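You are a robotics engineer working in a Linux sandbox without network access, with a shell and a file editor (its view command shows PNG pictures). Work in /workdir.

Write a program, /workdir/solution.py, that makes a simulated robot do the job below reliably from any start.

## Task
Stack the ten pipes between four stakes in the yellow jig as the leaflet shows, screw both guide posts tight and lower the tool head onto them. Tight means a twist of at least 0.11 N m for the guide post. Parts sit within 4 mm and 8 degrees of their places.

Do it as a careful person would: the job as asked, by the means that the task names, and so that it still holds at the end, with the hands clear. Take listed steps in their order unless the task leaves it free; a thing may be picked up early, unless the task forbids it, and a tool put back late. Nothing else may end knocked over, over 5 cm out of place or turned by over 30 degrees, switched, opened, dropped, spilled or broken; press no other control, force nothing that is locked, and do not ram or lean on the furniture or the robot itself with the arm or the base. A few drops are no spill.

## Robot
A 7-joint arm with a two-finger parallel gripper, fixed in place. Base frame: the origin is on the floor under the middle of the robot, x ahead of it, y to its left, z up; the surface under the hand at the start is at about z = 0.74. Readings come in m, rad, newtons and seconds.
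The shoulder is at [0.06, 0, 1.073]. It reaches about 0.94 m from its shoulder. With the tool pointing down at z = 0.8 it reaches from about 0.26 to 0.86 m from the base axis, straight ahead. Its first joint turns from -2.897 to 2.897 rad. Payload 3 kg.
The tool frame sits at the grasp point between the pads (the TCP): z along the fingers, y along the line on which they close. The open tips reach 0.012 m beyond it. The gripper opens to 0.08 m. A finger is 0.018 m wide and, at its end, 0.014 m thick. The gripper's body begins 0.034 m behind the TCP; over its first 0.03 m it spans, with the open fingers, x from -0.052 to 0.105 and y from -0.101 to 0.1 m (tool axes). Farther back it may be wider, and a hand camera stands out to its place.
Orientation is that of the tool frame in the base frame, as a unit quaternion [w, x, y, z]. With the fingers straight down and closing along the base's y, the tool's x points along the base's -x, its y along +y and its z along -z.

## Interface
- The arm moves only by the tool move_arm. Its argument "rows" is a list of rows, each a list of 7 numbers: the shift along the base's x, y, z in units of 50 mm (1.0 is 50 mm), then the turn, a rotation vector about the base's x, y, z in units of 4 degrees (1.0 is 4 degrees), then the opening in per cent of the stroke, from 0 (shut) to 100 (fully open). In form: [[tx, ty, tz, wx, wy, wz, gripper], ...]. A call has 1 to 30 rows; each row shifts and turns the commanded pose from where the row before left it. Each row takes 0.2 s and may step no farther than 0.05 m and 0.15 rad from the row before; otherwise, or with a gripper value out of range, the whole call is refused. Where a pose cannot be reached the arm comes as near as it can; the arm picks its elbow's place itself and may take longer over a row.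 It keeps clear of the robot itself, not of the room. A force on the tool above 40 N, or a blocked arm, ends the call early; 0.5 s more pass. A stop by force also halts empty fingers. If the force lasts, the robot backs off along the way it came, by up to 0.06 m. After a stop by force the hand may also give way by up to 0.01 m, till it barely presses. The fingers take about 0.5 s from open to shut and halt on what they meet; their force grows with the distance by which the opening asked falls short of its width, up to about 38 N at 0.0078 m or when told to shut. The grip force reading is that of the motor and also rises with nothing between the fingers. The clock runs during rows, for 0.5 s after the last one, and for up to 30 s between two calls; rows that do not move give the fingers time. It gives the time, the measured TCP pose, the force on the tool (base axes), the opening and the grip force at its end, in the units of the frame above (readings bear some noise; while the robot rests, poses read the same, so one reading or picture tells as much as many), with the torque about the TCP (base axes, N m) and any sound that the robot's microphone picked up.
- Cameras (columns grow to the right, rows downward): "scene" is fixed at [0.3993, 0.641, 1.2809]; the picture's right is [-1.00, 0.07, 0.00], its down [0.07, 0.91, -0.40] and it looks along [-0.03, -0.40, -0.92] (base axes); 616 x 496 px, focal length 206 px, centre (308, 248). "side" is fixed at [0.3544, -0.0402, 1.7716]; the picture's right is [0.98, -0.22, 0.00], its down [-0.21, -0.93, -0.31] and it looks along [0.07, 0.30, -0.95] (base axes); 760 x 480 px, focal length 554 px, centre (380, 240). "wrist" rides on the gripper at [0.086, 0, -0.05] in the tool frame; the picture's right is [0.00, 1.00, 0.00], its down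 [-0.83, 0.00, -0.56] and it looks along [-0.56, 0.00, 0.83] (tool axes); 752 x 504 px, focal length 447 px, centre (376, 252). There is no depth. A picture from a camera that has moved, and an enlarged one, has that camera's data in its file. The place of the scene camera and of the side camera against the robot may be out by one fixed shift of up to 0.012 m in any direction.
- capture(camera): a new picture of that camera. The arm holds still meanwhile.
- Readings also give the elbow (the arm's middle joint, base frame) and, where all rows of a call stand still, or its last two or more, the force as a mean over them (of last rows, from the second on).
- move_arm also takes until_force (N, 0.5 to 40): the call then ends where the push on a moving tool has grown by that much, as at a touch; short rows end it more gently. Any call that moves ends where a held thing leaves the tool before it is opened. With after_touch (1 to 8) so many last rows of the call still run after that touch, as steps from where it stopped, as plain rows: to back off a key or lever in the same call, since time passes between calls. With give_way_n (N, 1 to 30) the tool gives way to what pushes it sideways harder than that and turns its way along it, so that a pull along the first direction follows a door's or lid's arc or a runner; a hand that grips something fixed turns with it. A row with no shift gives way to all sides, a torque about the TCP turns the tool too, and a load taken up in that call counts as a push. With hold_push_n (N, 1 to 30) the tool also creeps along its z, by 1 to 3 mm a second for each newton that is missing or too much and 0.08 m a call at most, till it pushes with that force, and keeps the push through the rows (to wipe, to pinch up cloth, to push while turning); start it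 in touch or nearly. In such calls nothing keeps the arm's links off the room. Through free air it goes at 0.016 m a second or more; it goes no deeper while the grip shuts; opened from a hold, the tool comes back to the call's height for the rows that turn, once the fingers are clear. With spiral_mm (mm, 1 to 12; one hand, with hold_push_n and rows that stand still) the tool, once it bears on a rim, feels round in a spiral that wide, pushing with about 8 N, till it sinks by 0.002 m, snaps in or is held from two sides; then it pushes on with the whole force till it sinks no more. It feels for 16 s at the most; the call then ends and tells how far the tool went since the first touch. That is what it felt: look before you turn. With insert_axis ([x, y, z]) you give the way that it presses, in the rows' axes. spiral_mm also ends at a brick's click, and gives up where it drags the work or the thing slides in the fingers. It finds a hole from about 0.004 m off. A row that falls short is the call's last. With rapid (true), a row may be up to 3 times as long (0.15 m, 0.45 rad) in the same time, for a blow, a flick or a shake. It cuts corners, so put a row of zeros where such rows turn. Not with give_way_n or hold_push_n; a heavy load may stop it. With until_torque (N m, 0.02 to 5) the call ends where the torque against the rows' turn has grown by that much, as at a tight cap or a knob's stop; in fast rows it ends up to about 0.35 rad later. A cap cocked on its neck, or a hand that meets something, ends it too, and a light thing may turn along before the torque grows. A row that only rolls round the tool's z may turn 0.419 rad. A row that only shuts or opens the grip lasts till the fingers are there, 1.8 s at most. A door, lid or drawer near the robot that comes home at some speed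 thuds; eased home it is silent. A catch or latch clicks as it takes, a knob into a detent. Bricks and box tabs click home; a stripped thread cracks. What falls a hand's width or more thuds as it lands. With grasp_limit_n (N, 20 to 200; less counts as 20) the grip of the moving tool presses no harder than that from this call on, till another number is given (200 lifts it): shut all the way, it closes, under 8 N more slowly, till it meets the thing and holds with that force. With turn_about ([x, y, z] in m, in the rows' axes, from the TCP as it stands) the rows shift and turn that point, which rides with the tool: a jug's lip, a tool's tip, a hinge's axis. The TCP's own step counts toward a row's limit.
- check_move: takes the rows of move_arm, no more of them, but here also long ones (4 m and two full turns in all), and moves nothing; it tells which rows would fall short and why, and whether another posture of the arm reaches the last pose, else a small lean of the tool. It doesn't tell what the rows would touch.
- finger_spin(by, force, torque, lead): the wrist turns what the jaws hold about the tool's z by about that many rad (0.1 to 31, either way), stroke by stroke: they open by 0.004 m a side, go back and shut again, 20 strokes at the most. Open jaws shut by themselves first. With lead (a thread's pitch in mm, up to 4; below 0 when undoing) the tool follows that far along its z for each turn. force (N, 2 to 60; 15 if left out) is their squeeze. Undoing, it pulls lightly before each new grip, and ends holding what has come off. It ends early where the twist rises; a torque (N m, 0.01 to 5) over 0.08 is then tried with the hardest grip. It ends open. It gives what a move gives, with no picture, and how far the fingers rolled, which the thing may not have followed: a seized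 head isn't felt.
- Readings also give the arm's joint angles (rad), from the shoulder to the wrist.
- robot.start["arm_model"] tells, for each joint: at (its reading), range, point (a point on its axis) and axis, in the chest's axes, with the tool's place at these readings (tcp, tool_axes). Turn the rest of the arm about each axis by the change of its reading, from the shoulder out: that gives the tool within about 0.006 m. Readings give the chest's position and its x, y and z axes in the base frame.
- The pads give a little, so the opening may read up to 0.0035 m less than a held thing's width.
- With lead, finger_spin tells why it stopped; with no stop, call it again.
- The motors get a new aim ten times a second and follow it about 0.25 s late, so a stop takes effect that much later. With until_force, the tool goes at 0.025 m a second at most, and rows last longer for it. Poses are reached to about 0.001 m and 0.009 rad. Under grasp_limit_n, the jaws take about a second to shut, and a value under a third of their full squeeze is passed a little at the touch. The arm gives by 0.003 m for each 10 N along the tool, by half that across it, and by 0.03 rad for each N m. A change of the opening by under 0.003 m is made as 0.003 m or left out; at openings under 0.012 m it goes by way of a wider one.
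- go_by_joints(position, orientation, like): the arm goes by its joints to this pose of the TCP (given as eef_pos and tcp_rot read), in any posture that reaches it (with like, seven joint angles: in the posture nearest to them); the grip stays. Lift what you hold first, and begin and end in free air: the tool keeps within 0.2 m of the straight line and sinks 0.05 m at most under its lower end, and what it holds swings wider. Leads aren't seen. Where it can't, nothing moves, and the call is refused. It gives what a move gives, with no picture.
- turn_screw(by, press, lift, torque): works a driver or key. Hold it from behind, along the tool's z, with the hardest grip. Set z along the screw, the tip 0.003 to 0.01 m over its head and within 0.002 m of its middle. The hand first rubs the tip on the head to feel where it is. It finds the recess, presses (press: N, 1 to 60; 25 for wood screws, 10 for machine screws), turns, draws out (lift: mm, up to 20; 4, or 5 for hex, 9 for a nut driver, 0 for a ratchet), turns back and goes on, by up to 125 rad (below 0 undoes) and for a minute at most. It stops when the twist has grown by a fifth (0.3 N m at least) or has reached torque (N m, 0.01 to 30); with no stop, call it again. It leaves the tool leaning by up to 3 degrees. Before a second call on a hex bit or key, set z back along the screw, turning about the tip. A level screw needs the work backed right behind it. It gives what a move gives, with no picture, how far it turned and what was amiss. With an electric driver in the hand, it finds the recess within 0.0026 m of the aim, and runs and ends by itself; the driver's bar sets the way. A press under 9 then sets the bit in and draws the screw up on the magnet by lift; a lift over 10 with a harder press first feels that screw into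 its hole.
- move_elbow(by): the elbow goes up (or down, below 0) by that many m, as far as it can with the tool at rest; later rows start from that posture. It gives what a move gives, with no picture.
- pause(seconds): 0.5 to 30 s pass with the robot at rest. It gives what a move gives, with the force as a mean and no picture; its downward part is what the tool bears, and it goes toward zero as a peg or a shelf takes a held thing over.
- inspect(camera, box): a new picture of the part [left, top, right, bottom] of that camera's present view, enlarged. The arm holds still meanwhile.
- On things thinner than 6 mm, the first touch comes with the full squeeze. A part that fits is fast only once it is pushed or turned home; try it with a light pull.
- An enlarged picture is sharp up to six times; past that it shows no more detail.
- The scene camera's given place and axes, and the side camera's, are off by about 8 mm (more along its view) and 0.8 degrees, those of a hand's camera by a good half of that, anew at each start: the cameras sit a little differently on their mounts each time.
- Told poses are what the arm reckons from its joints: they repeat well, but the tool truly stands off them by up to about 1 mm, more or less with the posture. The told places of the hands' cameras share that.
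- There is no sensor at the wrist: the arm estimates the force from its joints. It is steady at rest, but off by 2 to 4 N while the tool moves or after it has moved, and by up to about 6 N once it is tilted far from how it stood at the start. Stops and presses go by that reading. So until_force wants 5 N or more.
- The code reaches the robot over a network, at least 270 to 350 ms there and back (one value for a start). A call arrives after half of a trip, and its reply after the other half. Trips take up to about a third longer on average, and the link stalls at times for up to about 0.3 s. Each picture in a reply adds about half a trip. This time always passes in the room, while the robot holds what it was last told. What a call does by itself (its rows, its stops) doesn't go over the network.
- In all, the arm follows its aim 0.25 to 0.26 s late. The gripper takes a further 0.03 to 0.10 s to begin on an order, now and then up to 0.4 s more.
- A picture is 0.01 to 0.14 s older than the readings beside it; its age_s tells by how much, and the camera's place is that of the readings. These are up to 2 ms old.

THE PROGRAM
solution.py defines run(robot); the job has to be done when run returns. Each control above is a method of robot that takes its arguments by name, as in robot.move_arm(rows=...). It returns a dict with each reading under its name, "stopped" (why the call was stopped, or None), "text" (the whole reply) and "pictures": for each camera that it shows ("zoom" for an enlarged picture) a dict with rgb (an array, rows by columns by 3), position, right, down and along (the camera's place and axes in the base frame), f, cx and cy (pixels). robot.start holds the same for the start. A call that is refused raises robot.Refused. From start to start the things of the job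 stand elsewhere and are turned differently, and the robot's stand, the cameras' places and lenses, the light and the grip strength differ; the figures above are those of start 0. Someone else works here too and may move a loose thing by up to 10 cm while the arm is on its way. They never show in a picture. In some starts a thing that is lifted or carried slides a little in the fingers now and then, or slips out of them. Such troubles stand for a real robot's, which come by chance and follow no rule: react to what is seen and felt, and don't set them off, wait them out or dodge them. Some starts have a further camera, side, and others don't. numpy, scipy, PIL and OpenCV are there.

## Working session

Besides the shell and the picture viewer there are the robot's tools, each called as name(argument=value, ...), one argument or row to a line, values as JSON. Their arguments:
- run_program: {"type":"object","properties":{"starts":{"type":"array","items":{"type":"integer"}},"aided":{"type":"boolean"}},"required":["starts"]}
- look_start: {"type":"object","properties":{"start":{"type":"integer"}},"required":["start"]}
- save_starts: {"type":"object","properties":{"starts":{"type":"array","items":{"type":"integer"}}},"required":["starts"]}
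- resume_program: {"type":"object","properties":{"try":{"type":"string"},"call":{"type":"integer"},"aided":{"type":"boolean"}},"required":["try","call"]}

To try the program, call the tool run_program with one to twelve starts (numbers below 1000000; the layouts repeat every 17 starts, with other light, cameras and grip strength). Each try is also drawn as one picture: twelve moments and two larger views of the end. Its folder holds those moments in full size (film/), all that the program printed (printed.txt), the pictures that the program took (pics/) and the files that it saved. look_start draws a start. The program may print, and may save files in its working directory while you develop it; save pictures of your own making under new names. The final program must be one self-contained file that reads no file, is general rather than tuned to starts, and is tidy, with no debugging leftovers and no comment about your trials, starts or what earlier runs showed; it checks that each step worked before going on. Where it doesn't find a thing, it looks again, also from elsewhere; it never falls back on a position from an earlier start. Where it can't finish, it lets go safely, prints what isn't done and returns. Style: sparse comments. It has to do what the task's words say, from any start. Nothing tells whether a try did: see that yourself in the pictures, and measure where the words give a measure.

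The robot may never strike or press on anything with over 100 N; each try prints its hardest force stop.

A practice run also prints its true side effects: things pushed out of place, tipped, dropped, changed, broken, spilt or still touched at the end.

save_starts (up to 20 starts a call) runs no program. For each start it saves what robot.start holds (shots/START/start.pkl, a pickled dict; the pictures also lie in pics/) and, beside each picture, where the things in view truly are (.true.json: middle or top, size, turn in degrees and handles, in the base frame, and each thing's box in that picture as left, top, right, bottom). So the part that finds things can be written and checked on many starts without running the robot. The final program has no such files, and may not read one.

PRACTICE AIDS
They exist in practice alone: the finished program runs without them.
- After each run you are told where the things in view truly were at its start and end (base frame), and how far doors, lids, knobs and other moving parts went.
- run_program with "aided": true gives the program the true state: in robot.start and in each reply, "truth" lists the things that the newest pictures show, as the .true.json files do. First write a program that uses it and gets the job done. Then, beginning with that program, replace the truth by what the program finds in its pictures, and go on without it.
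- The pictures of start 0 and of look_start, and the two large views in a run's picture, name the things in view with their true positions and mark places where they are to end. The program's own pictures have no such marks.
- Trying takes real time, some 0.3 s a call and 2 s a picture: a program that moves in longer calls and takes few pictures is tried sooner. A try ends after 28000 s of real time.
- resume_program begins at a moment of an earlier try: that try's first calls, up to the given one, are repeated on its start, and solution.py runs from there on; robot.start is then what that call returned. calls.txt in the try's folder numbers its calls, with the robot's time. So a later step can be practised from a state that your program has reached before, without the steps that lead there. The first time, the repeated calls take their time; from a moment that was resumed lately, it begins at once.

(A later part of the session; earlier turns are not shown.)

```bash
cd /workdir && cat src/c_vision.py
```

```text
# ---------------------------------------------------------------- vision

PAINT = np.array([1, 0.81, 0.23], np.float32)


def ramp(value, low, high):
    return np.clip((value - low) / (high - low), 0, 1)


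def tints(rgb):
    """How well each pixel matches each tint; rgb is balanced so that the jig has the colour PAINT."""
    r, g, b = np.moveaxis(rgb + 0.03, -1, 0)
    light, warm, rosy, sandy = (r + g + b) / 3, np.log(r / b), np.log(r / g), np.log(g / b)
    purple = rosy - sandy
    return np.stack([
        np.ones_like(r),
        ramp(sandy, 0.55, 0.8) * ramp(rosy, 0.5, 0.36),
        ramp(-warm, 0.42, 0.72) * ramp(b - r, 0.13, 0.25),
        ramp(warm, -0.1, 0) * ramp(warm, 0.45, 0.3) * ramp(light, 0.7, 0.55) * (0.5 + 0.5 * ramp(purple, 0.0, 0.08)),
        ramp(light, 0.36, 0.22) * ramp(warm, 0.62, 0.45) * ramp(warm, -0.12, 0) * ramp(purple, 0.16, 0.08),
        ramp(rosy - np.maximum(sandy, 0), 0.2, 0.45)], -1)


class Camera:
    """What is learnt about a camera: the error of its mount and its gain for each colour."""

    def __init__(self):
        self.mount, self.light = np.zeros(6), np.full(3, 190, np.float32)


class View:
    def __init__(self, picture, camera, rows=None):
        self.camera, self.rgb, self.f = camera, picture["rgb"], picture["f"]
        self.centre = np.array([picture["cx"], picture["cy"]]) - 0.5
        self.size = np.array([self.rgb.shape[1], rows or self.rgb.shape[0]])
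        axes = np.stack([picture["right"], picture["down"], picture["along"]], 1)
        self.told = pose(picture["position"], Rotation.from_matrix(axes).as_rotvec())
        smooth = cv2.GaussianBlur(self.rgb.astype(np.float32), (0, 0), 0.7) / camera.light
        self.colour, self.tints = np.sqrt(smooth + 0.02), (255 * tints(smooth)).astype(np.uint8)

    @property
    def pose(self):
        return self.told @ pose(self.camera.mount[:3], self.camera.mount[3:])

    def pixels(self, points):
        local = placed(np.linalg.inv(self.pose), points)
        return local[..., :2] * self.f / np.maximum(local[..., 2:], 1e-3) + self.centre

    def shows(self, pixels, margin=2):
        return ((pixels > margin) & (pixels < self.size - 1 - margin)).all(-1)

    def on_level(self, pixels, z):
        T = self.pose
        rays = rotated(T, np.c_[(pixels - self.centre) / self.f, np.ones(len(pixels))])
        return origin(T) + rays * (z - T[2, 3]) / np.minimum(rays[:, 2:], -1e-3)

    def colours(self, pixels):
        return cv2.remap(self.colour, pixels.astype(np.float32), None, cv2.INTER_LINEAR, None, cv2.BORDER_REPLICATE)

    def matches(self, pixels, tint):
        nearest = np.clip(np.rint(pixels), 0, self.size - 1).astype(int)
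        return self.tints[nearest[..., 1], nearest[..., 0], tint] / 255


def in_sight(view, thing, others):
    """Which of the thing's edge points the picture can show."""
    eye = origin(view.pose)
    points, _, weight, _, _ = thing.shape.outline(thing.pose, eye)
    keep = (weight > 0) & view.shows(view.pixels(points))
    way = 0.003 + 0.17 * np.linspace(0, 1, 36)[:, None] ** 1.5
    lines = points[keep, None] + unit(eye - points[keep])[:, None] * way
    keep[keep] = np.min([t.distance(lines, 0.0).min(1) for t in (thing, *others)], 0) > -4e-4
    return keep


def agreement(views, shape, poses, reach, picks=None):
    """For each pose, up to 1: how well the pictures show the shape's colours, and its edges within reach."""
    total, count = 0, 8
    for view, pick in zip(views, picks or [slice(None, None, min(len(shape.edges) // 40, 7) | 1)] * len(views)):
        if not view.shows(view.pixels(origin(poses)), -150).any():
            continue
        points, normal, weight, rim, tint = shape.outline(poses, origin(view.pose), pick)
        if not len(tint):
            continue
        pixels = view.pixels(points)
        across = view.pixels(points + normal * max(reach, 1e-4)) - pixels
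        across += unit(across) * np.maximum(2.5 - np.linalg.norm(across, axis=-1, keepdims=True), 0)
        along = across[..., ::-1] * (1, -1)
        over, beside = (np.tanh(np.linalg.norm(view.colours(pixels + way) - view.colours(pixels - way), axis=-1) / 0.12)
                        for way in (across, along))
        inner, outer = view.matches(pixels - across, tint), view.matches(pixels + across, tint)
        match = np.where(rim, inner * (1 - 0.3 * outer * (tint != PLAIN)), np.maximum(inner, outer))
        weight = weight * view.shows(pixels - across)
        total = total + (weight * match * (over - 0.8 * beside + 0.15 * (tint != PLAIN))).sum(1)
        count = count + weight.sum(1)
    return total / count + np.zeros(len(poses))


def settle(views, thing, sigma, frame, widest=0.005):
    """Moves the thing, by a random search, to the pose nearby that agrees best with the pictures."""
    rng, start = np.random.default_rng(0), np.linalg.inv(frame) @ thing.pose
    mean, spread = np.zeros(6), np.diag(np.square(sigma))
    for reach in np.geomspace(widest, 0.0015, 8):
        tries = np.r_[[mean], rng.multivariate_normal(mean, spread, 160)]
        scores = agreement(views, thing.shape, frame @ pose(tries[:, :3], tries[:, 3:]) @ start, reach)
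        best = tries[np.argsort(-scores)[:16]]
        mean, spread = best.mean(0), 0.3 * spread + 0.7 * np.cov(best.T)
    thing.pose = frame @ pose(mean[:3], mean[3:]) @ start


def edge_offsets(view, shape, T, reach, keep):
    """How far outward of each edge point the picture has its edge, in pixels (or 0.5 mm, if that is more)."""
    points, normal, weight, rim, tint = shape.outline(T, origin(view.pose), keep)
    scale = np.minimum(view.f / np.linalg.norm(points - origin(view.pose), axis=1), 2000)
    s = steps(-reach - 1.5, reach + 1.5, 0.5)
    pixels = view.pixels(points[:, None] + normal[:, None] * (s / scale[:, None])[..., None])
    colour, match = view.colours(pixels), view.matches(pixels, tint[:, None])
    slope = np.linalg.norm(colour[:, 2:] - colour[:, :-2], axis=-1)
    before, at, after = slope[:, 1:-3], slope[:, 2:-2], slope[:, 3:-1]
    tinted = np.where((rim & (tint != PLAIN))[:, None], match[:, :-6] * (1 - 0.7 * match[:, 6:]), 1)
    merit = (at >= before) * (at > after) * np.sqrt(at) * (0.15 + tinted) * np.exp(-0.5 * (s[3:-3] / reach) ** 2)
    k = np.arange(len(points)), merit.argmax(1)
    offset = s[3:-3][k[1]] + 0.25 * (before[k] - after[k]) / np.minimum(before[k] - 2 * at[k] + after[k], -1e-6)
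    found = (merit[k] > 0) & (at[k] > 0.02)
    weight = weight * view.shows(pixels[:, len(s) // 2]) * min(1, 30 / len(points))
    return points, normal * scale[:, None], rim, np.where(found, offset, 99.0), weight


def align(views, thing, sigma, frame, others=(), reaches=(6, 4, 3, 2), calibrate=False):
    """Fits the thing's edges to the pictures, with calibrate the camera's mount too, and returns the agreement.

    sigma says how far it may shift along and turn about the frame's axes. Its outline may look a bit thin or fat."""
    start, camera = np.linalg.inv(frame) @ thing.pose, views[0].camera
    prior = 1 / np.maximum(np.r_[sigma, np.repeat([0.006, 0.012], 3) * calibrate, 1], 1e-7) ** 2
    x, keeps = np.zeros(13), [in_sight(view, thing, others) for view in views]
    if not np.any(keeps):
        return 0.0
    for reach in reaches:
        rows = []
        for view, keep in zip(views, keeps):
            if keep.any():
                points, normal, rim, offset, weight = edge_offsets(view, thing.shape, thing.pose, reach, keep)
                own, cameras = (np.c_[normal @ F[:3, :3], np.cross(points - origin(F), normal) @ F[:3, :3]]
                                for F in (frame, view.pose))
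                rows.append(np.c_[own, -cameras, rim, offset - rim * x[12], weight])
        rows = np.concatenate(rows)
        J, offset, weight, step = rows[:, :13], rows[:, 13], rows[:, 14], np.zeros(13)
        for spread in np.geomspace(reach, max(0.7, reach / 5), 6):
            w = weight / (1 + ((offset - J @ step) / spread) ** 2) ** 2
            step = np.linalg.solve(J.T * w @ J + np.diag(prior), J.T @ (w * offset) - prior * x)
        x += step
        thing.pose = frame @ pose(x[:3], x[3:6]) @ start
        camera.mount = camera.mount + step[6:12] * calibrate
    return agreement(views, thing.shape, thing.pose[None], 0.002, keeps)[0]


def spread(shift, turn):
    return np.r_[shift * np.ones(3), turn * np.ones(3) * DEG]


def grounded(part):
    """Puts a stake that has been fitted a little into the table flat on it."""
    if part.kind is STAKE and part.pose[2, 3] < TABLE + 0.0068:
        level = turned(part.pose, swing(axis(part.pose), axis(part.pose) * (1, 1, 0)))
        part.pose = shifted(level, (TABLE + 0.006 - part.pose[2, 3]) * Z)
    return part


def socket_of(part):
    return Thing(SOCKET, pose((*placed(part.pose, part.shape.low * Z)[:2], TABLE)))


def askew(T):
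    """Parts mostly stand or lie level: this much agreement is taken off for a slant."""
    return 0.2 * abs(T[..., 2, 2]) * np.hypot(T[..., 0, 2], T[..., 1, 2])


def fit_at(views, kind, seed, others):
    """The best fit of a part of this kind about the seed point, and its agreement."""
    headings = pose((*seed[:2], TABLE), np.outer(steps(5, 360, 5), DEG * Z))
    guesses = np.concatenate([shifted(kind.guesses, seed), *(headings @ lying for lying in kind.lying)])
    scores = agreement(views, kind.shape, guesses, kind.reach) - askew(guesses)
    scores[placed(guesses, kind.core)[..., 2].min(1) < TABLE - 0.03] = -1
    fits = []
    while len(fits) < 3 and all(score < kind.sure + 0.1 for score, _ in fits):
        guess = guesses[scores.argmax()]
        in_line = abs(axis(guesses, kind.long_axis) @ axis(guess, kind.long_axis)) > 0.95
        scores[in_line & (axis(guesses) @ axis(guess) > 0.8)] = -1
        part, lean, hiding = Thing(kind.shape, guess, kind), 3, others
        settle(views, part, spread(np.array([kind.reach, kind.reach, kind.slide]), kind.wobble), guess, kind.reach)
        if kind is STAKE and abs(part.pose[2, 2]) > 0.94:
            # Its foot is hidden in a socket.
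            part.pose = pose((*origin(part.pose)[:2], TABLE + 0.045))
            lean, hiding = 0.3, [*others, socket_of(part)]
        score = align(views, part, spread(0.004, lean), part.pose, hiding, (8, 5, 3, 2)) - askew(part.pose)
        core = placed(grounded(part).pose, kind.core)
        free = core[:, 2].min() > TABLE and all(np.mean(o.distance(core) < 0) < 0.2 for o in others if o.kind)
        fits.append((score * free, part))
    return max(fits, key=lambda fit: fit[0])


def clues(views, kind, points, known):
    """How much each point looks, in all pictures, like the middle of a part of this kind that isn't known yet."""
    total, count = np.zeros(len(points)), np.full(len(points), 0.5)
    for view in views:
        mask = view.tints[..., kind.tint].astype(np.float32) / 255
        for thing in known:
            if thing.kind and thing.kind.round and view.shows(view.pixels(origin(thing.pose)), -150):
                cv2.fillConvexPoly(mask, cv2.convexHull(view.pixels(placed(thing.pose, thing.kind.skin)).astype(int)), 0)
        size = int(0.6 * kind.girth * view.f * -view.pose[2, 2] / (view.pose[2, 3] - TABLE - 0.04)) | 1
        middles = cv2.blur(mask, (size, size))
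        middles = cv2.blur(middles, (size, size)) - 0.6 * cv2.blur(middles, (5 * size, 5 * size))
        pixels = view.pixels(points)
        shown = view.shows(pixels)
        column, row = np.rint(pixels[shown]).astype(int).T
        total[shown] += np.sqrt(np.maximum(middles[row, column], 0))
        count += shown
    return total / count * (count > 2)


def search(views, kind, wanted, frame, half, others):
    """Finds up to so many parts of a kind in a box of the bench."""
    cell = max(0.004, kind.girth / 6)
    points = placed(frame, grid(*(steps(-h, h, cell) for h in half), steps(kind.girth / 2, 0.2, cell)))
    found, votes = [], None
    for _ in range(2 * wanted + 8):
        known = [*others, *(part for _, part in found)]
        if votes is None:
            votes = clues(views, kind, points, known)
        points, votes = points[votes > 0.25], votes[votes > 0.25]
        if not len(points) or sum(score > kind.sure + 0.05 for score, _ in found) >= wanted:
            break
        near = np.linalg.norm(points - points[votes.argmax()], axis=1) < 0.7 * kind.girth
        score, part = fit_at(views, kind, np.average(points[near], 0, votes[near] ** 4), known)
        votes[near] = 0
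        if score > kind.sure:
            found.append((score, part))
            points, votes = points[votes > 0], None
    return [part for _, part in sorted(found, key=lambda fit: -fit[0])[:wanted]]


def find_mouth(view, pipe, aside, up):
    """Shifts a pipe to where its near end shows best as a bright ring round a dark bore; returns how well, up to 1."""
    along = axis(pipe.pose)
    offsets = grid(steps(-0.02, 0.02, 0.0004), steps(-aside, aside, 0.001), steps(-up, up, 0.001))
    shifts = offsets @ np.array([along, unit(np.cross(Z, along)), Z])
    poses, around = shifted(pipe.pose, shifts), axis(SPINS[:24], 0)
    end = np.sign(along @ (origin(view.pose) - origin(pipe.pose))) * PIPE.shape.high[2] * Z
    pixels = [view.pixels(placed(poses, end + radius * around)) for radius in (0.0148, 0.0115, 0.007)]
    ring, lip, bore = (np.log(view.colours(p).sum(-1)) for p in pixels)
    scores = (np.tanh((ring - np.maximum(lip, bore)) / 0.2) * view.shows(pixels[0])).mean(1) - 15 * abs(offsets[:, 2])
    pipe.pose = shifted(pipe.pose, np.average(shifts, 0, np.exp((scores - scores.max()) / 0.03)))
    return scores.max()


def find_in_hand(view, part, tool, width):
    """Fits a held part, which may have slid along the pads, to the picture."""
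    def pinched(poses):
        pads = placed(tool, grid((-0.008, 0, 0.008), (width / 2, -width / 2), steps(-0.008, 0.011, 0.004)))
        return abs(part.shape.distance(placed(np.linalg.inv(poses), pads)).min(-1) + 0.0004) < 0.002

    seen = Thing(part.shape, part.pose)
    if part.kind is PIPE and find_mouth(view, seen, 0.001, 0.005) > 0.6:
        part.pose = seen.pose
        return
    slide, fall = grid(steps(-0.01, 0.01, 0.0005), steps(0, 0.04, 0.001)).T
    poses = shifted(part.pose, np.outer(slide, axis(tool, 0)) - np.outer(fall, Z))
    ends = abs(part.shape.outline(part.pose, origin(view.pose))[1] @ axis(tool, 1)) < 0.8
    scores = agreement([view], part.shape, poses, 0.001, [in_sight(view, part, ()) & ends])
    # One picture can hardly tell a fall from a slide away from the camera; the likelier of the two is taken.
    unlikely = np.where(fall > 0, 0.09 + fall + 30 * abs(slide), 12 * abs(slide))
    part.pose = poses[np.argmax(scores - unlikely + pinched(poses))]
    align([view], part, spread(np.array([0.0007, 0.0007, 0.001]), np.array([0.2, 1.5, 0.2])), tool)


def find_jig(views):
    """The jig's rough pose, from the yellow that the pictures show at the level of its plate, or None."""
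    cell = 0.005
    xs, ys = steps(-0.3, 1.0, cell), steps(-0.9, 0.9, cell)
    points = grid(xs, ys, [TABLE + PLATE])
    yellow = np.zeros(len(points), np.float32)
    for view in views:
        pixels = view.pixels(points)
        yellow = np.maximum(yellow, view.matches(pixels, YELLOW) * view.shows(pixels), dtype=np.float32)
    window, fits = grid(*[steps(-0.2, 0.2, cell)] * 2, [0]), []
    for yaw in steps(0, 177, 3) * DEG:
        beyond = (abs(rotated(pose(turn=-yaw * Z), window)) - JIG.high)[:, :2].max(1)
        template = np.where(beyond < 0, 1, -0.5 * (beyond < 0.03)) / np.sum(beyond < 0)
        match = cv2.filter2D(yellow.reshape(len(xs), -1), -1, template.reshape(81, 81), borderType=cv2.BORDER_CONSTANT)
        fits.append((match.max(), pose(points[match.argmax()], yaw * Z)))
    score, T = max(fits, key=lambda fit: fit[0])
    if score > 0.25:
        return T if axis(T, 1) @ origin(T) > 0 else T @ pose(turn=np.pi * Z)
    return None
```

```bash
cd /workdir && cat src/d_arm.py src/e_plan.py
```

```text
# ---------------------------------------------------------------- the arm

UPPER_ARM, FOREARM, LONGEST_SPAN, ARM_RADIUS = 0.3266, 0.3928, 0.712, 0.06
MIDDLE_YAW = 45 * DEG


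def wrist_of(T):
    """For tool poses: the way from shoulder to wrist, the level direction of reach, and the forearm's slope."""
    flange = origin(T) - 0.207 * axis(T) - SHOULDER
    out = unit(flange * (1, 1, 0))
    wrist = flange + 0.088 * unit(np.cross(np.cross(Z, out), axis(T)))
    span = np.linalg.norm(wrist, axis=-1)
    dip = np.arccos(np.clip((FOREARM ** 2 + span ** 2 - UPPER_ARM ** 2) / (2 * FOREARM * span), -1, 1))
    return wrist, out, np.arcsin(wrist[..., 2] / span) - dip


def forearm_points(T):
    """The middles of balls that make up the wrist and the forearm."""
    wrist, out, slope = wrist_of(T)
    along = out * np.cos(slope) + Z * np.sin(slope)
    return SHOULDER + wrist + grid((0, -0.07, -0.14), (-0.025, 0.025, 0.075)) @ np.array([along, np.cross(Z, out)])


def polar(T):
    """Tool poses as radius, bearing, height, tilt about x and y, and yaw from the middle of the last joint's range."""
    x, y, z = np.moveaxis(origin(T) - SHOULDER * X, -1, 0)
    bearing, tilt = np.arctan2(y, x), swing(-Z, axis(T))
    back = -axis(pose(turn=-tilt) @ T, 0)
    yaw = (np.arctan2(back[..., 1], back[..., 0]) - bearing - MIDDLE_YAW + np.pi) % (2 * np.pi) - np.pi
    return np.stack([np.hypot(x, y), bearing, z, tilt[..., 0], tilt[..., 1], yaw], -1)


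def cartesian(q):
    radius, bearing, z, tilt_x, tilt_y, yaw = q.T
    point = np.c_[radius * np.cos(bearing), radius * np.sin(bearing), z] + SHOULDER * X
    return pose(point, np.c_[tilt_x, tilt_y, 0 * z]) @ pose(turn=np.outer(yaw + bearing + MIDDLE_YAW, Z)) @ DOWN


def strain(T):
    """How awkward tool poses are for the arm; infinite where they are out of its reach."""
    (wrist, out, slope), q = wrist_of(T), polar(T)
    span, tilt, yaw = np.linalg.norm(wrist, axis=-1), np.hypot(q[..., 3], q[..., 4]), abs(q[..., 5])
    bend = slope + 78 * DEG - np.arctan2(dot(axis(T), out), -T[..., 2, 2])
    cost = 1.5 * tilt ** 2 + 0.05 * yaw ** 2 + 0.6 * ramp(span, 0.68, LONGEST_SPAN) ** 2 + 5 * ramp(-bend, 0.15, 0.9)
    return np.where((span > LONGEST_SPAN) | (span < 0.27) | (yaw > 150 * DEG) | (tilt > 95 * DEG), np.inf, cost)


def eased(count):
    return (1 - np.cos(np.linspace(0, np.pi, int(np.ceil(count * np.pi / 2)) + 1)[1:, None])) / 2


def way(start, goal, height):
    """Three runs of poses: up to a height, across, and down to the goal; drawn in where the arm is too short."""
    corners, legs = polar(np.array([start, start, goal, goal])), []
    corners[1:3, 2] = height
    for a, b in zip(corners, corners[1:]):
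        d = b - a
        length, turn = np.linalg.norm(d[:3] * (1, max(a[0], b[0]), 1)), np.linalg.norm([d[3], d[4], d[1] + d[5]])
        poses = cartesian(a + d * eased(max(length / 0.04, turn / 0.12, 0.1)))
        wrist, out, _ = wrist_of(poses)
        excess = np.maximum(np.linalg.norm(wrist, axis=1, keepdims=True) - LONGEST_SPAN, 0)
        legs.append(shifted(poses, -1.1 * excess * out))
    return legs


class Arm:
    def __init__(self, robot):
        self.robot, self.reading, self.opening = robot, robot.start, 0.08
        self.aim, self.camera = self.pose, Camera()

    @property
    def pose(self):
        return pose(self.reading["eef_pos"], Rotation.from_quat(np.roll(self.reading["tcp_rot"], -1)).as_rotvec())

    def look(self):
        return View(self.robot.capture(camera="wrist")["pictures"]["wrist"], self.camera, rows=380)

    def rows(self, poses):
        return [[*np.r_[(origin(b) - origin(a)) / 0.05, turn_between(a, b) / (4 * DEG)].tolist(),
                 min(self.opening / 0.0008, 100)] for a, b in zip([self.aim, *poses], poses)]

    def reaches(self, poses):
        """Whether the robot says that it can pass through these poses."""
        try:
            return "fall short" not in self.robot.check_move(rows=self.rows(poses))["text"]
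        except self.robot.Refused:
            return False

    def order(self, control, **arguments):
        """Runs a control after which the arm stays wherever it ends; returns why it was stopped."""
        self.reading = getattr(self.robot, control)(**arguments)
        self.aim = self.pose
        return self.reading["stopped"]

    def run(self, poses, **guard):
        """One call through a few poses; returns whether it came to the last."""
        stopped = self.order("move_arm", rows=self.rows(poses), **guard)
        if stopped and (not guard or "left the tool" in stopped):
            raise Upset(stopped)
        shift, turn = origin(poses[-1]) - origin(self.aim), turn_between(self.aim, poses[-1])
        if stopped or np.linalg.norm(shift) > 0.004 or np.linalg.norm(turn) > 0.025:
            return False
        self.aim = shifted(turned(self.aim, 0.8 * turn), 0.8 * shift)
        return True

    def line(self, goal, step):
        shift, turn = origin(goal) - origin(self.aim), turn_between(self.aim, goal)
        parts = eased(max(np.linalg.norm(shift) / step, np.linalg.norm(turn) / 0.12, 0.1))
        return [shifted(turned(self.aim, part * turn), part * shift) for part in parts]

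    def follow(self, poses):
        for some in np.array_split(poses, 1 + len(poses) // 30):
            if not self.run(some):
                near = np.linalg.norm(origin(some[-1]) - origin(self.aim)) < 0.1
                if not (near and self.run(self.line(some[-1], 0.03)[:30])):
                    self.unwind(0.15)
                    raise Upset("the arm fell short")

    def move(self, goal, step=0.03):
        self.follow(self.line(goal, step))

    def feel(self, goal, step=0.03):
        """Goes straight and slowly till the goal or a touch; returns how far short it ended."""
        self.run(self.line(goal, step), until_force=7.5)
        return np.linalg.norm(origin(goal) - origin(self.pose))

    def grip(self, opening):
        self.opening, aim = opening, self.aim
        if not self.order("move_arm", rows=self.rows([aim])):
            self.aim = aim
        return self.reading["width"]

    def wiggle_down(self, radius):
        self.order("move_arm", rows=self.rows([self.aim] * 5), hold_push_n=9, spiral_mm=radius, insert_axis=[0, 0, -1])

    def twist(self, by, torque):
        """Screws in what is between the fingers; returns whether the torque was reached, and the angle rolled."""
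        stopped = self.order("finger_spin", by=by, force=30, torque=torque, lead=1.5)
        rolled = re.search(r"fingers rolled: (\S+)", self.reading["text"])
        return "rose to the torque" in (stopped or ""), float(rolled[1]) if rolled else 0.0

    def unwind(self, rise=0.0):
        """Takes the arm, in free air, back to its plain posture if it has left that."""
        joints = self.reading["joint angles"]
        if abs(joints[2]) > 0.7 or abs(joints[4]) > 1.3:
            _, bearing, _, _, _, yaw = polar(self.pose)
            plain = [bearing, 0, 0, 2.1, 0, 1.1, -yaw - MIDDLE_YAW]
            try:
                self.order("go_by_joints", position=(origin(self.pose) + rise * Z).tolist(),
                           orientation=list(self.reading["tcp_rot"]), like=[float(a) for a in plain])
            except self.robot.Refused:
                self.order("move_elbow", by=0.3)
# ---------------------------------------------------------------- planning

HOVER = 0.08
Hold = namedtuple("Hold", "grasp source start spot goal")


def squared(T):
    """The pose turned about its z so that its x points down, or ahead if it stands."""
    x, y, _ = rotated(T[:3, :3].T, X if abs(T[2, 2]) > 0.9 else -Z)
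    return T @ pose(turn=np.arctan2(y, x) * Z)


class Spot:
    """A pose in which a part is taken or let go, depth deep in a socket or on a pin, and the pose it then rests in.

    At a snug spot there is just room for the hand, in the poses given by twins, among the parts already seated."""

    def __init__(self, kind, T, depth=0.0, rest=None, snug=False, touch=True, pull=0 * Z):
        if kind.round and not snug:
            T = squared(T)
        self.kind, self.pose, self.depth, self.snug, self.touch, self.pull = kind, T, depth, snug, touch, pull
        self.hover = depth + 0.018 + (kind.sag if depth else 0)
        self.rest = T if rest is None else rest
        self.twins = pose(turn=[0 * X, np.pi * X]) if snug else kind.twins
        self.body = Thing(kind.shape, self.rest, kind)
        self.part = None

    def holds(self, part):
        off, k = origin(part.pose) - origin(self.rest), self.kind.long_axis
        if self.snug:
            off = off - axis(self.rest) * np.clip(off @ axis(self.rest), -0.02, 0.02)
        return (part.kind is self.kind and np.linalg.norm(off[:2]) < 0.006 and abs(off[2]) < 0.009
                and abs(axis(part.pose, k) @ axis(self.rest, k)) > 0.99
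                and (part.kind is not HEAD or part.pose[2, 2] > 0.99))

    def around(self, tool):
        """The tool poses on the way in and out."""
        raised = shifted(tool, self.pull + np.outer((0, 0.3, 0.6, 1), self.hover * Z))
        return np.r_[[tool], backed(tool, steps(0.015, HOVER, 0.02)), raised]

    def blockers(self, grasp, tool, parts):
        hand = placed(self.around(tool), hand_points(grasp.opening)[0])
        return [part for part in parts if gaps(hand, [part], cap=0.004)[1:].min(initial=1) < 0.0035]

    def error(self):
        return abs((origin(self.part.pose) - origin(self.rest)) @ axis(self.rest))

    def hand_above(self, offset):
        """The easier of the two upright tool poses along a lying pipe, moved from its middle in the tool's axes."""
        tools = self.rest @ self.twins @ DOWN @ pose(turn=-np.pi / 2 * Y) @ pose(offset)
        return tools[strain(tools).argmin()]


def gaps(points, things, room=0.0, cap=0.03):
    """The least distance from the points to the table, and to each thing near them."""
    low, high = points.reshape(-1, 3).min(0) - cap, points.reshape(-1, 3).max(0) + cap
    near = [thing for thing in things if thing.reaches_into(low, high)]
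    return np.array([(d - room).min() for d in (points[..., 2] - TABLE, *(t.distance(points, cap) for t in near))])


class Stop:
    """All ways for the hand to be at a spot, by grasp and twin, with costs that are worked out when needed."""

    def __init__(self, spot, things, arriving=True, movable=()):
        self.spot, self.things, self.movable, self.grasps = spot, things, movable, spot.kind.grasps
        self.tools = (spot.pose @ spot.twins)[None] @ np.array([grasp.pose for grasp in self.grasps])[:, None]
        self.costs = strain(self.tools)
        corners = np.r_[grid((0.021, -0.021), (0.101, -0.101), [-0.034]), grid((0.009, -0.009), (0.022, -0.022), [0.012])]
        self.costs[placed(self.tools, corners)[..., 2].min(-1) < TABLE] = np.inf
        if arriving and (spot.depth or spot.snug):
            self.costs[[not grasp.exact for grasp in self.grasps]] = np.inf
        self.checked = ~np.isfinite(self.costs)

    def crowding(self, grasp, tool):
        points, room = hand_points(grasp.opening)
        if gaps(placed(tool, points), self.things, room, 0.005).min() < 0.0005:
            return np.inf
        around = self.spot.around(tool)
        hand = gaps(placed(around, points), self.things, room, 0.012)
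        arm = gaps(forearm_points(tool), self.things, ARM_RADIUS, 0.1)
        if min(hand.min(), arm.min()) < 0.0005 or np.isinf(strain(around)).any():
            return np.inf
        return (ramp(hand[0], 0.003, 0) + 3 * np.sum(ramp(hand[1:], 0.008, 0) ** 2) + 5 * np.sum(ramp(arm, 0.04, 0) ** 2)
                + 5 * len(self.spot.blockers(grasp, tool, self.movable)))

    def settle(self, g):
        """Finds the best twin for a grasp; returns whether that was known already."""
        known = True
        while not self.checked[g, t := self.costs[g].argmin()]:
            self.costs[g, t] += self.crowding(self.grasps[g], self.tools[g, t])
            self.checked[g, t], known = True, False
        return known

    def best(self, g):
        t = self.costs[g].argmin()
        return self.spot.pose @ self.spot.twins[t], self.tools[g, t]

    def avoid(self, tool, cost=np.inf):
        """Makes the poses that are like this one dearer."""
        alike = (angle(axis(self.tools), axis(tool)) < 5 * DEG) & (angle(axis(self.tools, 0), axis(tool, 0)) < 20 * DEG)
        self.costs[alike & (np.linalg.norm(origin(self.tools) - origin(tool), axis=-1) < 0.03)] += cost
        self.checked |= np.isinf(self.costs)


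def cheapest(stops, goals):
    """The first hop, as stop and grasp, on the cheapest way from stop 0 to one of the last so many stops."""
    grasp_costs = np.array([grasp.cost for grasp in stops[0].grasps]) + 4
    places = np.array([origin(stop.spot.pose) for stop in stops])
    distances = np.linalg.norm(places[:, None] - places, axis=-1)
    ends = np.array([stop.costs.min(1) for stop in stops])
    for _ in range(1500):
        hops = ends[:, None] + (ends + grasp_costs)
        totals, before = dijkstra(hops.min(2) + distances, indices=0, return_predecessors=True)
        last = len(stops) - goals + totals[-goals:].argmin()
        if totals[last] > 45:
            break
        known = True
        while last:
            pair = before[last], last
            g, last = hops[pair].argmin(), pair[0]
            for k in pair:
                known &= stops[k].settle(g)
                ends[k, g] = stops[k].costs[g].min()
        if known:
            return stops[pair[1]], g
    return None


class Bench:
    """What is known to be on the bench. Its frame is the jig's, on the table."""

    def __init__(self, jig):
        self.jig, self.frame = jig, jig.pose @ pose(-PLATE * Z)
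        leaflet = pose((0, 0.163, 0), -30 * DEG * X) @ pose((0, 0.05, 0.16))
        self.fixtures = [jig, Thing(BEVEL, self.frame), Thing(LEAFLET, self.frame @ leaflet), Thing(CLUTTER, self.frame)]
        self.parts, self.homes, self.seats = [], [], list(self.plan())

    def plan(self):
        """The seats in the leaflet's order."""
        on_jig = self.jig.pose
        for y, x in grid((0.045, -0.045), (0.083, -0.083)):
            yield Spot(STAKE, on_jig @ pose((x, y, 0.039)), depth=0.0205)
        lying = pose(turn=-np.pi / 2 * X) @ pose(turn=np.pi / 2 * Z)
        for row, count in enumerate((4, 3, 2, 1)):
            for k in range(count):
                rest = np.array([((count - 1) / 2 - k) * 0.0387, 0, 0.04 + 0.0276 * row])
                # The fingers don't fit between two pipes: one is set down a little aside and rolls home,
                # and the last of a row is let go just over its place from a hand that leans outward.
                last = k > 0 and k == count - 1 and row == 0
                aside = (0, 0, 0.0085) if last else (-0.012, 0, 0.0053 if row else 0.0073) if k else (0, 0, 0)
                yield Spot(PIPE, on_jig @ pose(rest + aside, -27 * DEG * Y * last) @ lying,
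                           rest=on_jig @ pose(rest) @ lying, snug=True, touch=not last)
        for x in (-0.124, 0.124):
            yield Spot(POST, on_jig @ pose((x, 0, 0.145)), depth=0.0055, rest=on_jig @ pose((x, 0, 0.1425)))
        yield Spot(HEAD, on_jig @ pose((0, 0, 0.2115), np.pi / 2 * Z), depth=0.029)

    def point(self, x, y, height=0.0):
        return placed(self.frame, np.array([x, y, height]))

    def things(self, *but):
        return [thing for thing in self.fixtures + self.parts if thing not in but]

    def seated(self):
        return [seat.part for seat in self.seats if seat.part]

    def loose(self):
        return [part for part in self.parts if part not in self.seated()]

    def missing(self, kind):
        return kind.count - sum(part.kind is kind for part in self.parts)

    def note_holders(self):
        """Adds the racks and sockets under the parts as they were laid out."""
        places = placed(np.linalg.inv(self.frame), np.array([origin(part.pose) for part in self.parts]))
        for part, (x, y, z) in zip(self.parts, places):
            under = self.frame @ pose((places[abs(places[:, 0] - x) < 0.015, 0].mean(), y, 0))
            if part.kind is PIPE and z > 0.025:
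                self.fixtures.append(Thing(CRADLE, under))
            elif part.kind in (STAKE, POST) and abs(part.pose[2, 2]) > 0.98:
                self.fixtures.append(Thing(SOCKET, under))
                self.homes.append(Spot(part.kind, part.pose, depth=0.018 if part.kind is STAKE else 0.0105))

    def match(self):
        """Settles which parts are in their seats."""
        for seat in self.seats:
            seat.part = next((part for part in self.parts if seat.holds(part)), None)

    def in_the_way(self, part):
        return gaps(placed(part.pose, part.kind.skin), [seat.body for seat in self.seats])[1:].min(initial=1) < 0.008

    @staticmethod
    def covering(part, others, moved=0 * Z):
        above = placed(shifted(part.pose, moved + np.outer((0.01, 0.02, 0.035), Z)), part.kind.skin)
        return [other for other in others if other is not part and gaps(above, [other]).min() < -0.002]

    def source(self, part):
        """The part's spot, with the pull that gets it out from under the stack; None if it is trapped."""
        if not self.covering(part, self.seated()):
            depth = max([spot.depth for spot in self.homes + self.seats if spot.holds(part)], default=0.0)
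            return Spot(part.kind, part.pose, depth)
        for length in sorted(steps(-0.14, 0.14, 0.01), key=abs)[3:]:
            pull = length * axis(part.pose, part.kind.long_axis) + 0.002 * Z
            swept = placed(shifted(part.pose, np.outer(steps(0.1, 1, 0.1), pull)), part.kind.skin)
            if (gaps(swept, self.things(part)).min() > -0.003
                    and not self.covering(part, self.seated(), pull * (1 - 0.01 / abs(length)))):
                return Spot(part.kind, part.pose, pull=pull)
        return None

    def rests(self, part, poses):
        """Free spots for the part: its kind's empty sockets, and the table between the fixtures."""
        kind, others = part.kind, [other for other in self.parts if other is not part]
        spots = [home for home in self.homes if home.kind is kind and not home.holds(part)
                 and gaps(placed(home.pose, kind.skin), others).min() > 0.004]
        keep_off, free = self.things(part) + [seat.body for seat in self.seats], []
        for x, y, yaw in grid(steps(-0.5, 0.48, 0.035), steps(-0.155, 0.125, 0.04), steps(0, 270, 90) * DEG):
            for lying in poses:
                T = self.frame @ pose((x, y, 0), yaw * Z) @ lying
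                skin = placed(T, kind.skin[::2])
                if (abs(placed(np.linalg.inv(self.frame), skin)[:, :2]) < (0.52, 0.19)).all():
                    free.append((gaps(skin, keep_off, cap=0.06)[1:].min(initial=0.06), T))
        for room, T in sorted(free, key=lambda f: -f[0]):
            if room > 0.015 and not any(np.linalg.norm(origin(T) - origin(spot.pose)) < 0.08 and
                                        np.linalg.norm(turn_between(T, spot.pose)) < 0.1 for spot in spots):
                spots.append(Spot(kind, T))
        return spots

    def stop(self, part, spot, arriving=True, movable=()):
        beside = [self.jig, *self.seated()] if spot.snug else []
        return Stop(spot, self.things(part, *beside, *movable), arriving, movable)
```

```bash
cd /workdir && cat src/f_job.py
```

```text
# ---------------------------------------------------------------- the job

TALLEST = TABLE + 0.235
TIGHT_ENOUGH, TIGHTER = 0.135, (0.17, 0.21)
THREAD = 18


class Job:
    def __init__(self, robot):
        self.arm, self.bench = Arm(robot), None
        self.tight, self.sighted, self.misses = set(), set(), []
        self.pushes, self.searches = Counter(), Counter()
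        self.load = self.hold = self.in_hand = None

    # ------------------------------------------------------------ getting about

    def travel(self, goal, floor=TABLE + 0.09):
        """Goes up, across at the lowest clear height, and down to the goal."""
        start, things = self.arm.aim, self.bench.things(self.load) if self.bench else []
        points = hand_points(round(max(self.arm.opening, self.arm.reading["width"]), 3))[0]
        if self.load:
            skin = placed(self.in_hand, self.load.kind.skin)
            points = np.r_[points, skin, skin - self.load.kind.sag * start[2, :3]]
        lowest = max(start[2, 3], goal[2, 3])
        for height in steps(lowest, max(lowest, 1.25), 0.015):
            legs = way(start, goal, height)
            swept = placed(np.r_[legs[0][-1:], legs[1]], points)
            if swept[..., 2].min() > floor and gaps(swept, things, cap=0.02).min() > 0.013:
                break
        self.arm.follow(np.concatenate(legs))

    def view_of(self, target, yaw, slant, distance):
        """Looks at a point from about that side and slant, with the hand above all that can stand on the bench."""
        turn, lean, far = grid(yaw * np.array([1, 0.75, 0.5]), slant + steps(-8, 32, 8), (0, 0.04, 0.08)).T
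        bearing = np.arctan2(target[1], target[0] - SHOULDER[0])
        tools = pose(target, np.outer(bearing + turn * DEG, Z)) @ DOWN @ pose(turn=np.outer(26 - lean, DEG * Y))
        tools = tools @ pose(np.outer(distance + far, (np.sin(26 * DEG), 0, -np.cos(26 * DEG))) - (0.086, 0, -0.05))
        costs = strain(tools) + abs(turn - yaw) / 30 + abs(lean - slant) / 12 + 15 * far
        points, things = hand_points(0.08)[0], self.bench.things() if self.bench else []
        for k in np.argsort(costs)[:np.isfinite(costs).sum()]:
            hand = placed(tools[k], points)
            if hand[:, 2].min() > TALLEST and gaps(hand, things).min() > 0.02:
                self.travel(tools[k], TALLEST)
                self.arm.unwind()
                return [self.arm.look()]
        return []

    def views_around(self, target, distance):
        yaws = (-75, 0, 75) if polar(self.arm.aim)[5] + MIDDLE_YAW < 0 else (75, 0, -75)
        return [view for yaw in yaws for view in self.view_of(target, yaw, 24, distance)]

    # ------------------------------------------------------------ finding things

    def set_up(self):
        """Finds the jig, learns the hand camera's errors from it, and finds the parts."""
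        guess = find_jig([View(picture, Camera()) for picture in self.arm.robot.start["pictures"].values()])
        sweep = [SHOULDER * X + (0.55 * np.cos(a), 0.55 * np.sin(a), TABLE) for a in np.array([45, 20, 70, -10, -45]) * DEG]
        for target in ([] if guess is None else [origin(guess)]) + sweep:
            if self.calibrate(target):
                break
        else:
            raise Trouble("the yellow jig wasn't found")
        self.survey([self.bench.point(x, 0) for x in (0.31, -0.31)], self.jig_views)
        self.bench.note_holders()

    def calibrate(self, target):
        camera = self.arm.camera = Camera()
        views = self.view_of(target, 0, 16, 0.46)
        guess = find_jig(views)
        if guess is None:
            return False
        paint = views[0].rgb[views[0].tints[..., YELLOW] > 128]
        camera.light = (np.median(paint, 0) / PAINT).astype(np.float32)
        views = self.views_around(origin(guess), 0.35) + self.view_of(origin(guess), -30, 42, 0.4)
        jig = Thing(JIG, guess)
        for reaches in ((24, 16, 10, 6), (4, 3, 2, 2, 2)):
            score = align(views, jig, np.array([0.02, 0.02, 0.0003, 0, 0, 0.1]), jig.pose, (), reaches, calibrate=True)
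        if score > 0.4:
            self.bench, self.jig_views = Bench(jig), views
        return score > 0.4

    def survey(self, targets, views=()):
        """Looks from all sides at these points, and then elsewhere until every part is accounted for."""
        bench, views = self.bench, list(views)
        elsewhere = [bench.point(x, y) for y in (-0.05, 0.1, -0.2) for x in (0, 0.3, -0.3, 0.5, -0.5)]
        for k, target in enumerate([*targets, *sorted(elsewhere[:5], key=lambda p: np.linalg.norm(p - targets[0])),
                                    *elsewhere[5:]]):
            views += self.views_around(np.r_[target[:2], TABLE + 0.06], 0.44)
            if k + 1 >= len(targets):
                self.take_stock(views)
                views = views[-3:]
                if not any(bench.missing(kind) for kind in KINDS):
                    return
        if not bench.parts:
            raise Trouble("no parts were found")

    def take_stock(self, views):
        """Forgets the parts that aren't where they were, and searches the pictures for all that are missing."""
        bench = self.bench
        for part in list(bench.parts):
            seeing = [view for view in views if view.shows(view.pixels(origin(part.pose)), 30)]
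            if len(seeing) > 1 and not (part in bench.seated() and bench.covering(part, bench.parts)):
                seen = Thing(part.shape, part.pose, part.kind)
                score = align(seeing, seen, spread(0.002, 1), seen.pose, bench.things(part))
                if score < part.kind.sure * (0.4 if part in bench.seated() else 0.85):
                    bench.parts.remove(part)
                elif part not in bench.seated():
                    part.pose = grounded(seen).pose
        for kind in KINDS:
            if bench.missing(kind):
                bench.parts += search(views, kind, bench.missing(kind), bench.frame, (0.62, 0.26), bench.things())
        bench.match()

    def confirm(self, part, sigma):
        """Refines a part's pose by one picture from where the hand is; it has to be there."""
        score = align([self.arm.look()], part, sigma, pose(origin(part.pose)), self.bench.things(part))
        if score < part.kind.likely:
            raise self.doubt(part, f"a {part.kind.name} isn't where it should be")

    def doubt(self, part, why):
        """Forgets where the part is, so that it is looked for afresh."""
        self.bench.parts.remove(part)
        return Upset(why)

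    # ------------------------------------------------------------ handling

    def plan(self, part, goals, by_way_of=(), movable=()):
        """The first hop that takes the part toward one of the goals, or None; movable parts may be in its way."""
        bench, arm, source = self.bench, self.arm, self.bench.source(part)
        if source is None or not goals or (bench.covering(part, bench.loose()) and not movable):
            return None
        stops = [bench.stop(part, source, False, movable), *(bench.stop(part, spot) for spot in by_way_of),
                 *(bench.stop(part, spot, True, movable) for spot in goals)]
        for tool in self.misses:
            stops[0].avoid(tool, 2)
        for _ in range(40):
            hop = cheapest(stops, len(goals))
            if hop is None:
                break
            stop, g = hop
            (start, take), (goal, leave) = stops[0].best(g), stop.best(g)
            there = [*self.waypoints(arm.aim, backed(take, HOVER)), take]
            if not arm.reaches(there):
                stops[0].avoid(take)
            elif not arm.reaches([*there, *self.waypoints(take, leave), backed(leave, HOVER)]):
                stop.avoid(leave)
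            else:
                return Hold(part.kind.grasps[g], source, start, stop.spot, goal)
        return None

    @staticmethod
    def waypoints(start, goal):
        up, across, down = way(start, goal, max(start[2, 3], goal[2, 3], TABLE + 0.16) + 0.03)
        return [up[-1], *(some[-1] for some in np.array_split(across, min(4, len(across)))), down[-1]]

    def approach(self, part, grasp):
        """Brings the open fingers round the part."""
        arm = self.arm
        arm.opening = grasp.opening
        self.travel(backed(part.pose @ grasp.pose, HOVER))
        self.confirm(part, spread(np.array([0.002, 0.002, 0.0005]), np.array([0.2, 0.2, 1])))
        tool = part.pose @ grasp.pose
        arm.move(backed(tool, HOVER - 0.015))
        if arm.feel(tool) > 0.003:
            self.misses.append(tool)
            raise self.doubt(part, "something is in the hand's way")
        if arm.reading["stopped"]:
            arm.move(backed(arm.pose, 0.0012))

    def pick(self, part, hold):
        arm, grasp = self.arm, hold.grasp
        part.pose = hold.start
        self.approach(part, grasp)
        width = arm.grip(0)
        if not -0.005 < width - grasp.width < 0.003:
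            arm.grip(grasp.opening)
            self.misses.append(arm.pose)
            raise self.doubt(part, f"the {part.kind.name} isn't between the fingers")
        # The pads centre and square the part; it can only be off along them.
        off = np.linalg.inv(arm.pose) @ part.pose @ grasp.pose
        self.in_hand = pose(origin(off) * (1, 0, 1), turn_between(np.eye(4), off) * Y) @ np.linalg.inv(grasp.pose)
        self.load, self.hold = part, hold
        taken = shifted(arm.aim, hold.source.pull)
        if hold.source.pull.any():
            arm.run(arm.line(taken, 0.02), until_force=15)
        arm.move(shifted(taken, (hold.source.depth + 0.015) * Z), 0.015)
        if abs(arm.reading["width"] - width) > 0.002:
            arm.feel(taken)
            self.load = None
            raise self.doubt(part, f"the {part.kind.name} slid in the fingers")

    def aim_at(self, spot, goal):
        """The tool pose that puts the held part at the goal, from a picture of the part and of the jig."""
        arm, part, jig = self.arm, self.load, Thing(JIG, self.bench.jig.pose)
        view, part.pose = arm.look(), arm.pose @ self.in_hand
        find_in_hand(view, part, arm.pose, arm.reading["width"])
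        self.in_hand = np.linalg.inv(arm.pose) @ part.pose
        if spot in self.bench.seats and part.kind in (STAKE, POST):
            align([view], jig, np.array([0.001, 0.001, 0.0002, 0, 0, 0.001]), jig.pose, self.bench.parts)
        return jig.pose @ np.linalg.inv(self.bench.jig.pose) @ goal @ np.linalg.inv(self.in_hand)

    def lower(self, spot, goal):
        """Brings the held part down to the goal; returns whether it got there."""
        arm = self.arm
        self.travel(shifted(goal @ np.linalg.inv(self.in_hand), spot.hover * Z))
        for radius in (4, 8) if spot.depth else (0,):
            tool = self.aim_at(spot, goal)
            arm.move(shifted(tool, (spot.depth + 0.012) * Z))
            arm.feel(shifted(tool, -0.005 * Z * spot.touch), 0.003)
            if spot.depth and arm.pose[2, 3] - tool[2, 3] > 0.0022:
                arm.wiggle_down(radius)
            if arm.pose[2, 3] - tool[2, 3] < (spot.depth / 2 or 0.006):
                return True
            arm.move(shifted(arm.pose, (tool[2, 3] + spot.hover - arm.pose[2, 3]) * Z))
        return False

    def let_go(self, opening):
        self.load = None
        self.arm.grip(opening)
        self.arm.move(backed(self.arm.aim, 0.03), 0.008)
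        self.arm.move(backed(self.arm.aim, HOVER - 0.03))

    def carry(self, part, hold):
        spot = hold.spot
        self.pick(part, hold)
        if not self.lower(spot, hold.goal):
            raise Upset(f"the {part.kind.name} doesn't go into its place")
        self.let_go(hold.grasp.width + 0.0047 if spot.snug else hold.grasp.opening)
        part.pose = spot.rest
        if spot.depth:
            self.confirm(part, spread(np.array([0.001, 0.001, 0.004]), 0.3))
        elif spot.snug:
            self.sight_along(spot, part)
        else:
            self.survey([origin(spot.pose)])
        self.bench.match()

    def bring(self, part, goals, by_way_of=()):
        """Moves the part one hop toward one of the goals; returns whether there is a way."""
        hold = self.plan(part, goals, by_way_of)
        if hold:
            self.carry(part, hold)
        return bool(hold)

    def set_aside(self, part):
        k = part.kind.long_axis
        return self.bring(part, [spot for spot in self.bench.rests(part, part.kind.lying[:1])
                                 if np.linalg.norm(origin(spot.pose) - origin(part.pose)) > 0.03
                                 or abs(axis(spot.pose, k) @ axis(part.pose, k)) < 0.98])

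    def make_room(self, part, seat):
        """Sets aside one of the loose parts that keep the hand from taking this one to the seat."""
        bench = self.bench
        movable = [other for other in bench.loose() if other is not part]
        hold = self.plan(part, [seat], bench.rests(part, part.kind.lying), movable)
        blockers = bench.covering(part, movable)
        for spot, at in ((hold.source, hold.start), (hold.spot, hold.goal)) if hold else ():
            blockers += spot.blockers(hold.grasp, at @ hold.grasp.pose, movable)
        return any(self.set_aside(other) for other in blockers)

    def fill(self, seat):
        """Takes one step toward filling the seat; returns whether any was possible."""
        bench = self.bench
        strays = [part for part in bench.loose() if bench.in_the_way(part)]
        if any(part.kind is not seat.kind and self.set_aside(part) for part in strays):
            return True
        parts = [part for part in bench.loose() if part.kind is seat.kind]
        parts.sort(key=lambda part: (part not in strays, origin(part.pose) @ axis(bench.frame, 1)))
        return (any(self.bring(part, [seat]) for part in parts[:4])
                or any(self.bring(part, [seat], bench.rests(part, part.kind.lying)) for part in parts[:3])
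                or any(self.make_room(part, seat) for part in parts[:3]))

    def sight_along(self, seat, pipe):
        """Checks from above its end that a pipe lies in its seat, and measures how far along."""
        self.travel(seat.hand_above(-0.1 * Z + 0.03 * X))
        view, pipe.pose = self.arm.look(), seat.rest
        clear = find_mouth(view, pipe, 0.003, 0) > 0.5
        score = align([view], pipe, spread(np.array([0.001, 0.002, 0.0002]), 0.5), pipe.pose, self.bench.things(pipe))
        if not clear or score < 0.3 * PIPE.sure:
            raise self.doubt(pipe, "a pipe isn't in its seat")
        self.sighted.add(pipe)

    def square_up(self, seat):
        """Pushes a pipe that sticks out of the stack home with the shut fingertips; returns whether it could."""
        arm, bench, pipe = self.arm, self.bench, seat.part
        home = seat.hand_above(-0.011 * Z)
        out = (origin(pipe.pose) - origin(seat.rest)) @ axis(home, 0)
        home, start = (home @ pose(np.sign(out) * beyond * X) for beyond in (0.0785, 0.085 + abs(out)))
        hand = placed(np.array([start, home]), hand_points(0)[0])
        if gaps(hand, bench.things(pipe)).min() < 0.001:
            return any(gaps(hand, [part]).min() < 0.001 and self.set_aside(part) for part in bench.loose())
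        arm.opening = 0
        self.travel(backed(start, 0.06))
        if arm.feel(start) > 0.003:
            raise Upset("something is in the hand's way")
        arm.run(arm.line(home, 0.004), until_force=20)
        arm.move(start)
        arm.move(backed(start, 0.06))
        self.sight_along(seat, pipe)
        return True

    def tighten(self, seat):
        arm, post = self.arm, seat.part
        stop = self.bench.stop(post, Spot(POST, pose(origin(post.pose))), arriving=False)
        stop.settle(0)
        post.pose = stop.best(0)[0]
        self.approach(post, POST.grasps[0])
        rolled = 0.0
        for _ in range(4):
            tight, turn = arm.twist(30, TIGHT_ENOUGH)
            rolled += turn
            if tight:
                break
        # A weak grip slips before the higher twists, and then has given all it can.
        for torque in TIGHTER:
            if not arm.twist(1, torque)[0]:
                break
        self.let_go(POST.grasps[0].opening)
        post.pose = seat.rest
        self.confirm(post, spread(np.array([0.001, 0.001, 0.004]), 0.3))
        if not tight or (rolled < 0.8 * THREAD and post.pose[2, 3] > seat.rest[2, 3]):
            raise Upset("a guide post isn't screwed home")
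        self.tight.add(seat)

    def free_hand(self):
        """Puts back what the hand still holds, and draws it away."""
        arm = self.arm
        if self.load and arm.reading["width"] > self.hold.grasp.width / 2:
            back = False
            with suppress(Upset):
                arm.move(shifted(arm.aim, 0.02 * Z))
                back = self.lower(self.hold.source, self.hold.start)
            if not back and arm.reading["width"] > self.hold.grasp.width / 2:
                with suppress(Upset):
                    arm.feel(shifted(arm.aim, (TABLE + 0.02 - arm.aim[2, 3]) * Z))
        if self.load:
            self.bench.parts.remove(self.load)
        self.load = None
        arm.grip(max(arm.opening, arm.reading["width"] + 0.008))
        arm.run(arm.line(backed(arm.aim, 0.05), 0.015), until_force=15)

    def look_afresh(self, seat):
        """Searches anew for the parts of which none could be brought to the seat."""
        bench = self.bench
        self.searches[seat] += 1
        if self.searches[seat] > 2:
            raise Trouble(f"no {seat.kind.name} can be brought to its place")
        parts = [part for part in bench.loose() if part.kind is seat.kind]
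        bench.parts = [part for part in bench.parts if part not in parts]
        self.survey([origin(part.pose) for part in parts[:2]] or [origin(seat.pose)])

    def step(self):
        """Does the next thing that is left to do; returns whether there was any."""
        bench = self.bench
        bench.match()
        self.tight = {seat for seat in self.tight if seat.part}
        for seat in bench.seats:
            if seat.kind is PIPE and seat.part and not bench.covering(seat.part, bench.parts):
                if seat.part not in self.sighted:
                    self.sight_along(seat, seat.part)
                    return True
                if seat.error() > 0.0022 and self.pushes[seat] < 4:
                    self.pushes[seat] += 1
                    if self.square_up(seat):
                        return True
            if seat.part and (seat.kind is not POST or seat in self.tight):
                continue
            if seat.part:
                self.tighten(seat)
            elif not self.fill(seat):
                # A stake that can't be had yet may come free as the pipes go; it still fits in afterwards.
                if seat.kind is STAKE and not all(s.part for s in bench.seats if s.kind is PIPE):
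                    continue
                self.look_afresh(seat)
            return True
        return False

    def work(self):
        """Takes step after step, looking the bench over after each upset and once more at the end."""
        upsets, ready, pending, inspected = 0, False, False, False
        for _ in range(70):
            try:
                if not ready:
                    self.set_up()
                elif pending:
                    self.free_hand()
                    self.survey([origin(self.arm.pose)])
                ready, pending = True, False
                if self.step():
                    inspected = False
                elif inspected:
                    return
                else:
                    self.survey([self.bench.point(0, 0)])
                    inspected = True
            except Upset as error:
                print(f"Looking again: {error}.")
                upsets, pending = upsets + 1, True
                if upsets > 15:
                    break
        raise Trouble("too many steps went wrong")

    def withdraw(self):
        try:
            if self.load or self.arm.pose[2, 3] < TALLEST:
                self.free_hand()
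            self.travel(cartesian(np.array([[0.4, polar(self.arm.aim)[1], TALLEST + 0.17, 0, 0, 0]]))[0])
        except Upset as error:
            print(f"The hand may not be clear: {error}.")

    def left_to_do(self):
        seats = self.bench.seats if self.bench else []
        left = [f"place {count} x {kind.name}" for kind in KINDS
                if (count := kind.count - sum(seat.kind is kind and bool(seat.part) for seat in seats))]
        return left + [f"tighten {count} x guide post" for count in [POST.count - len(self.tight)] if count]


def run(robot):
    job = Job(robot)
    try:
        job.work()
    except (Trouble, robot.Refused) as error:
        print(f"Stopping: {error}.")
    job.withdraw()
    left = job.left_to_do()
    print("Not done: " + ", ".join(left) if left else "Done: the stack is built, the posts are tight, the head is on.")
```

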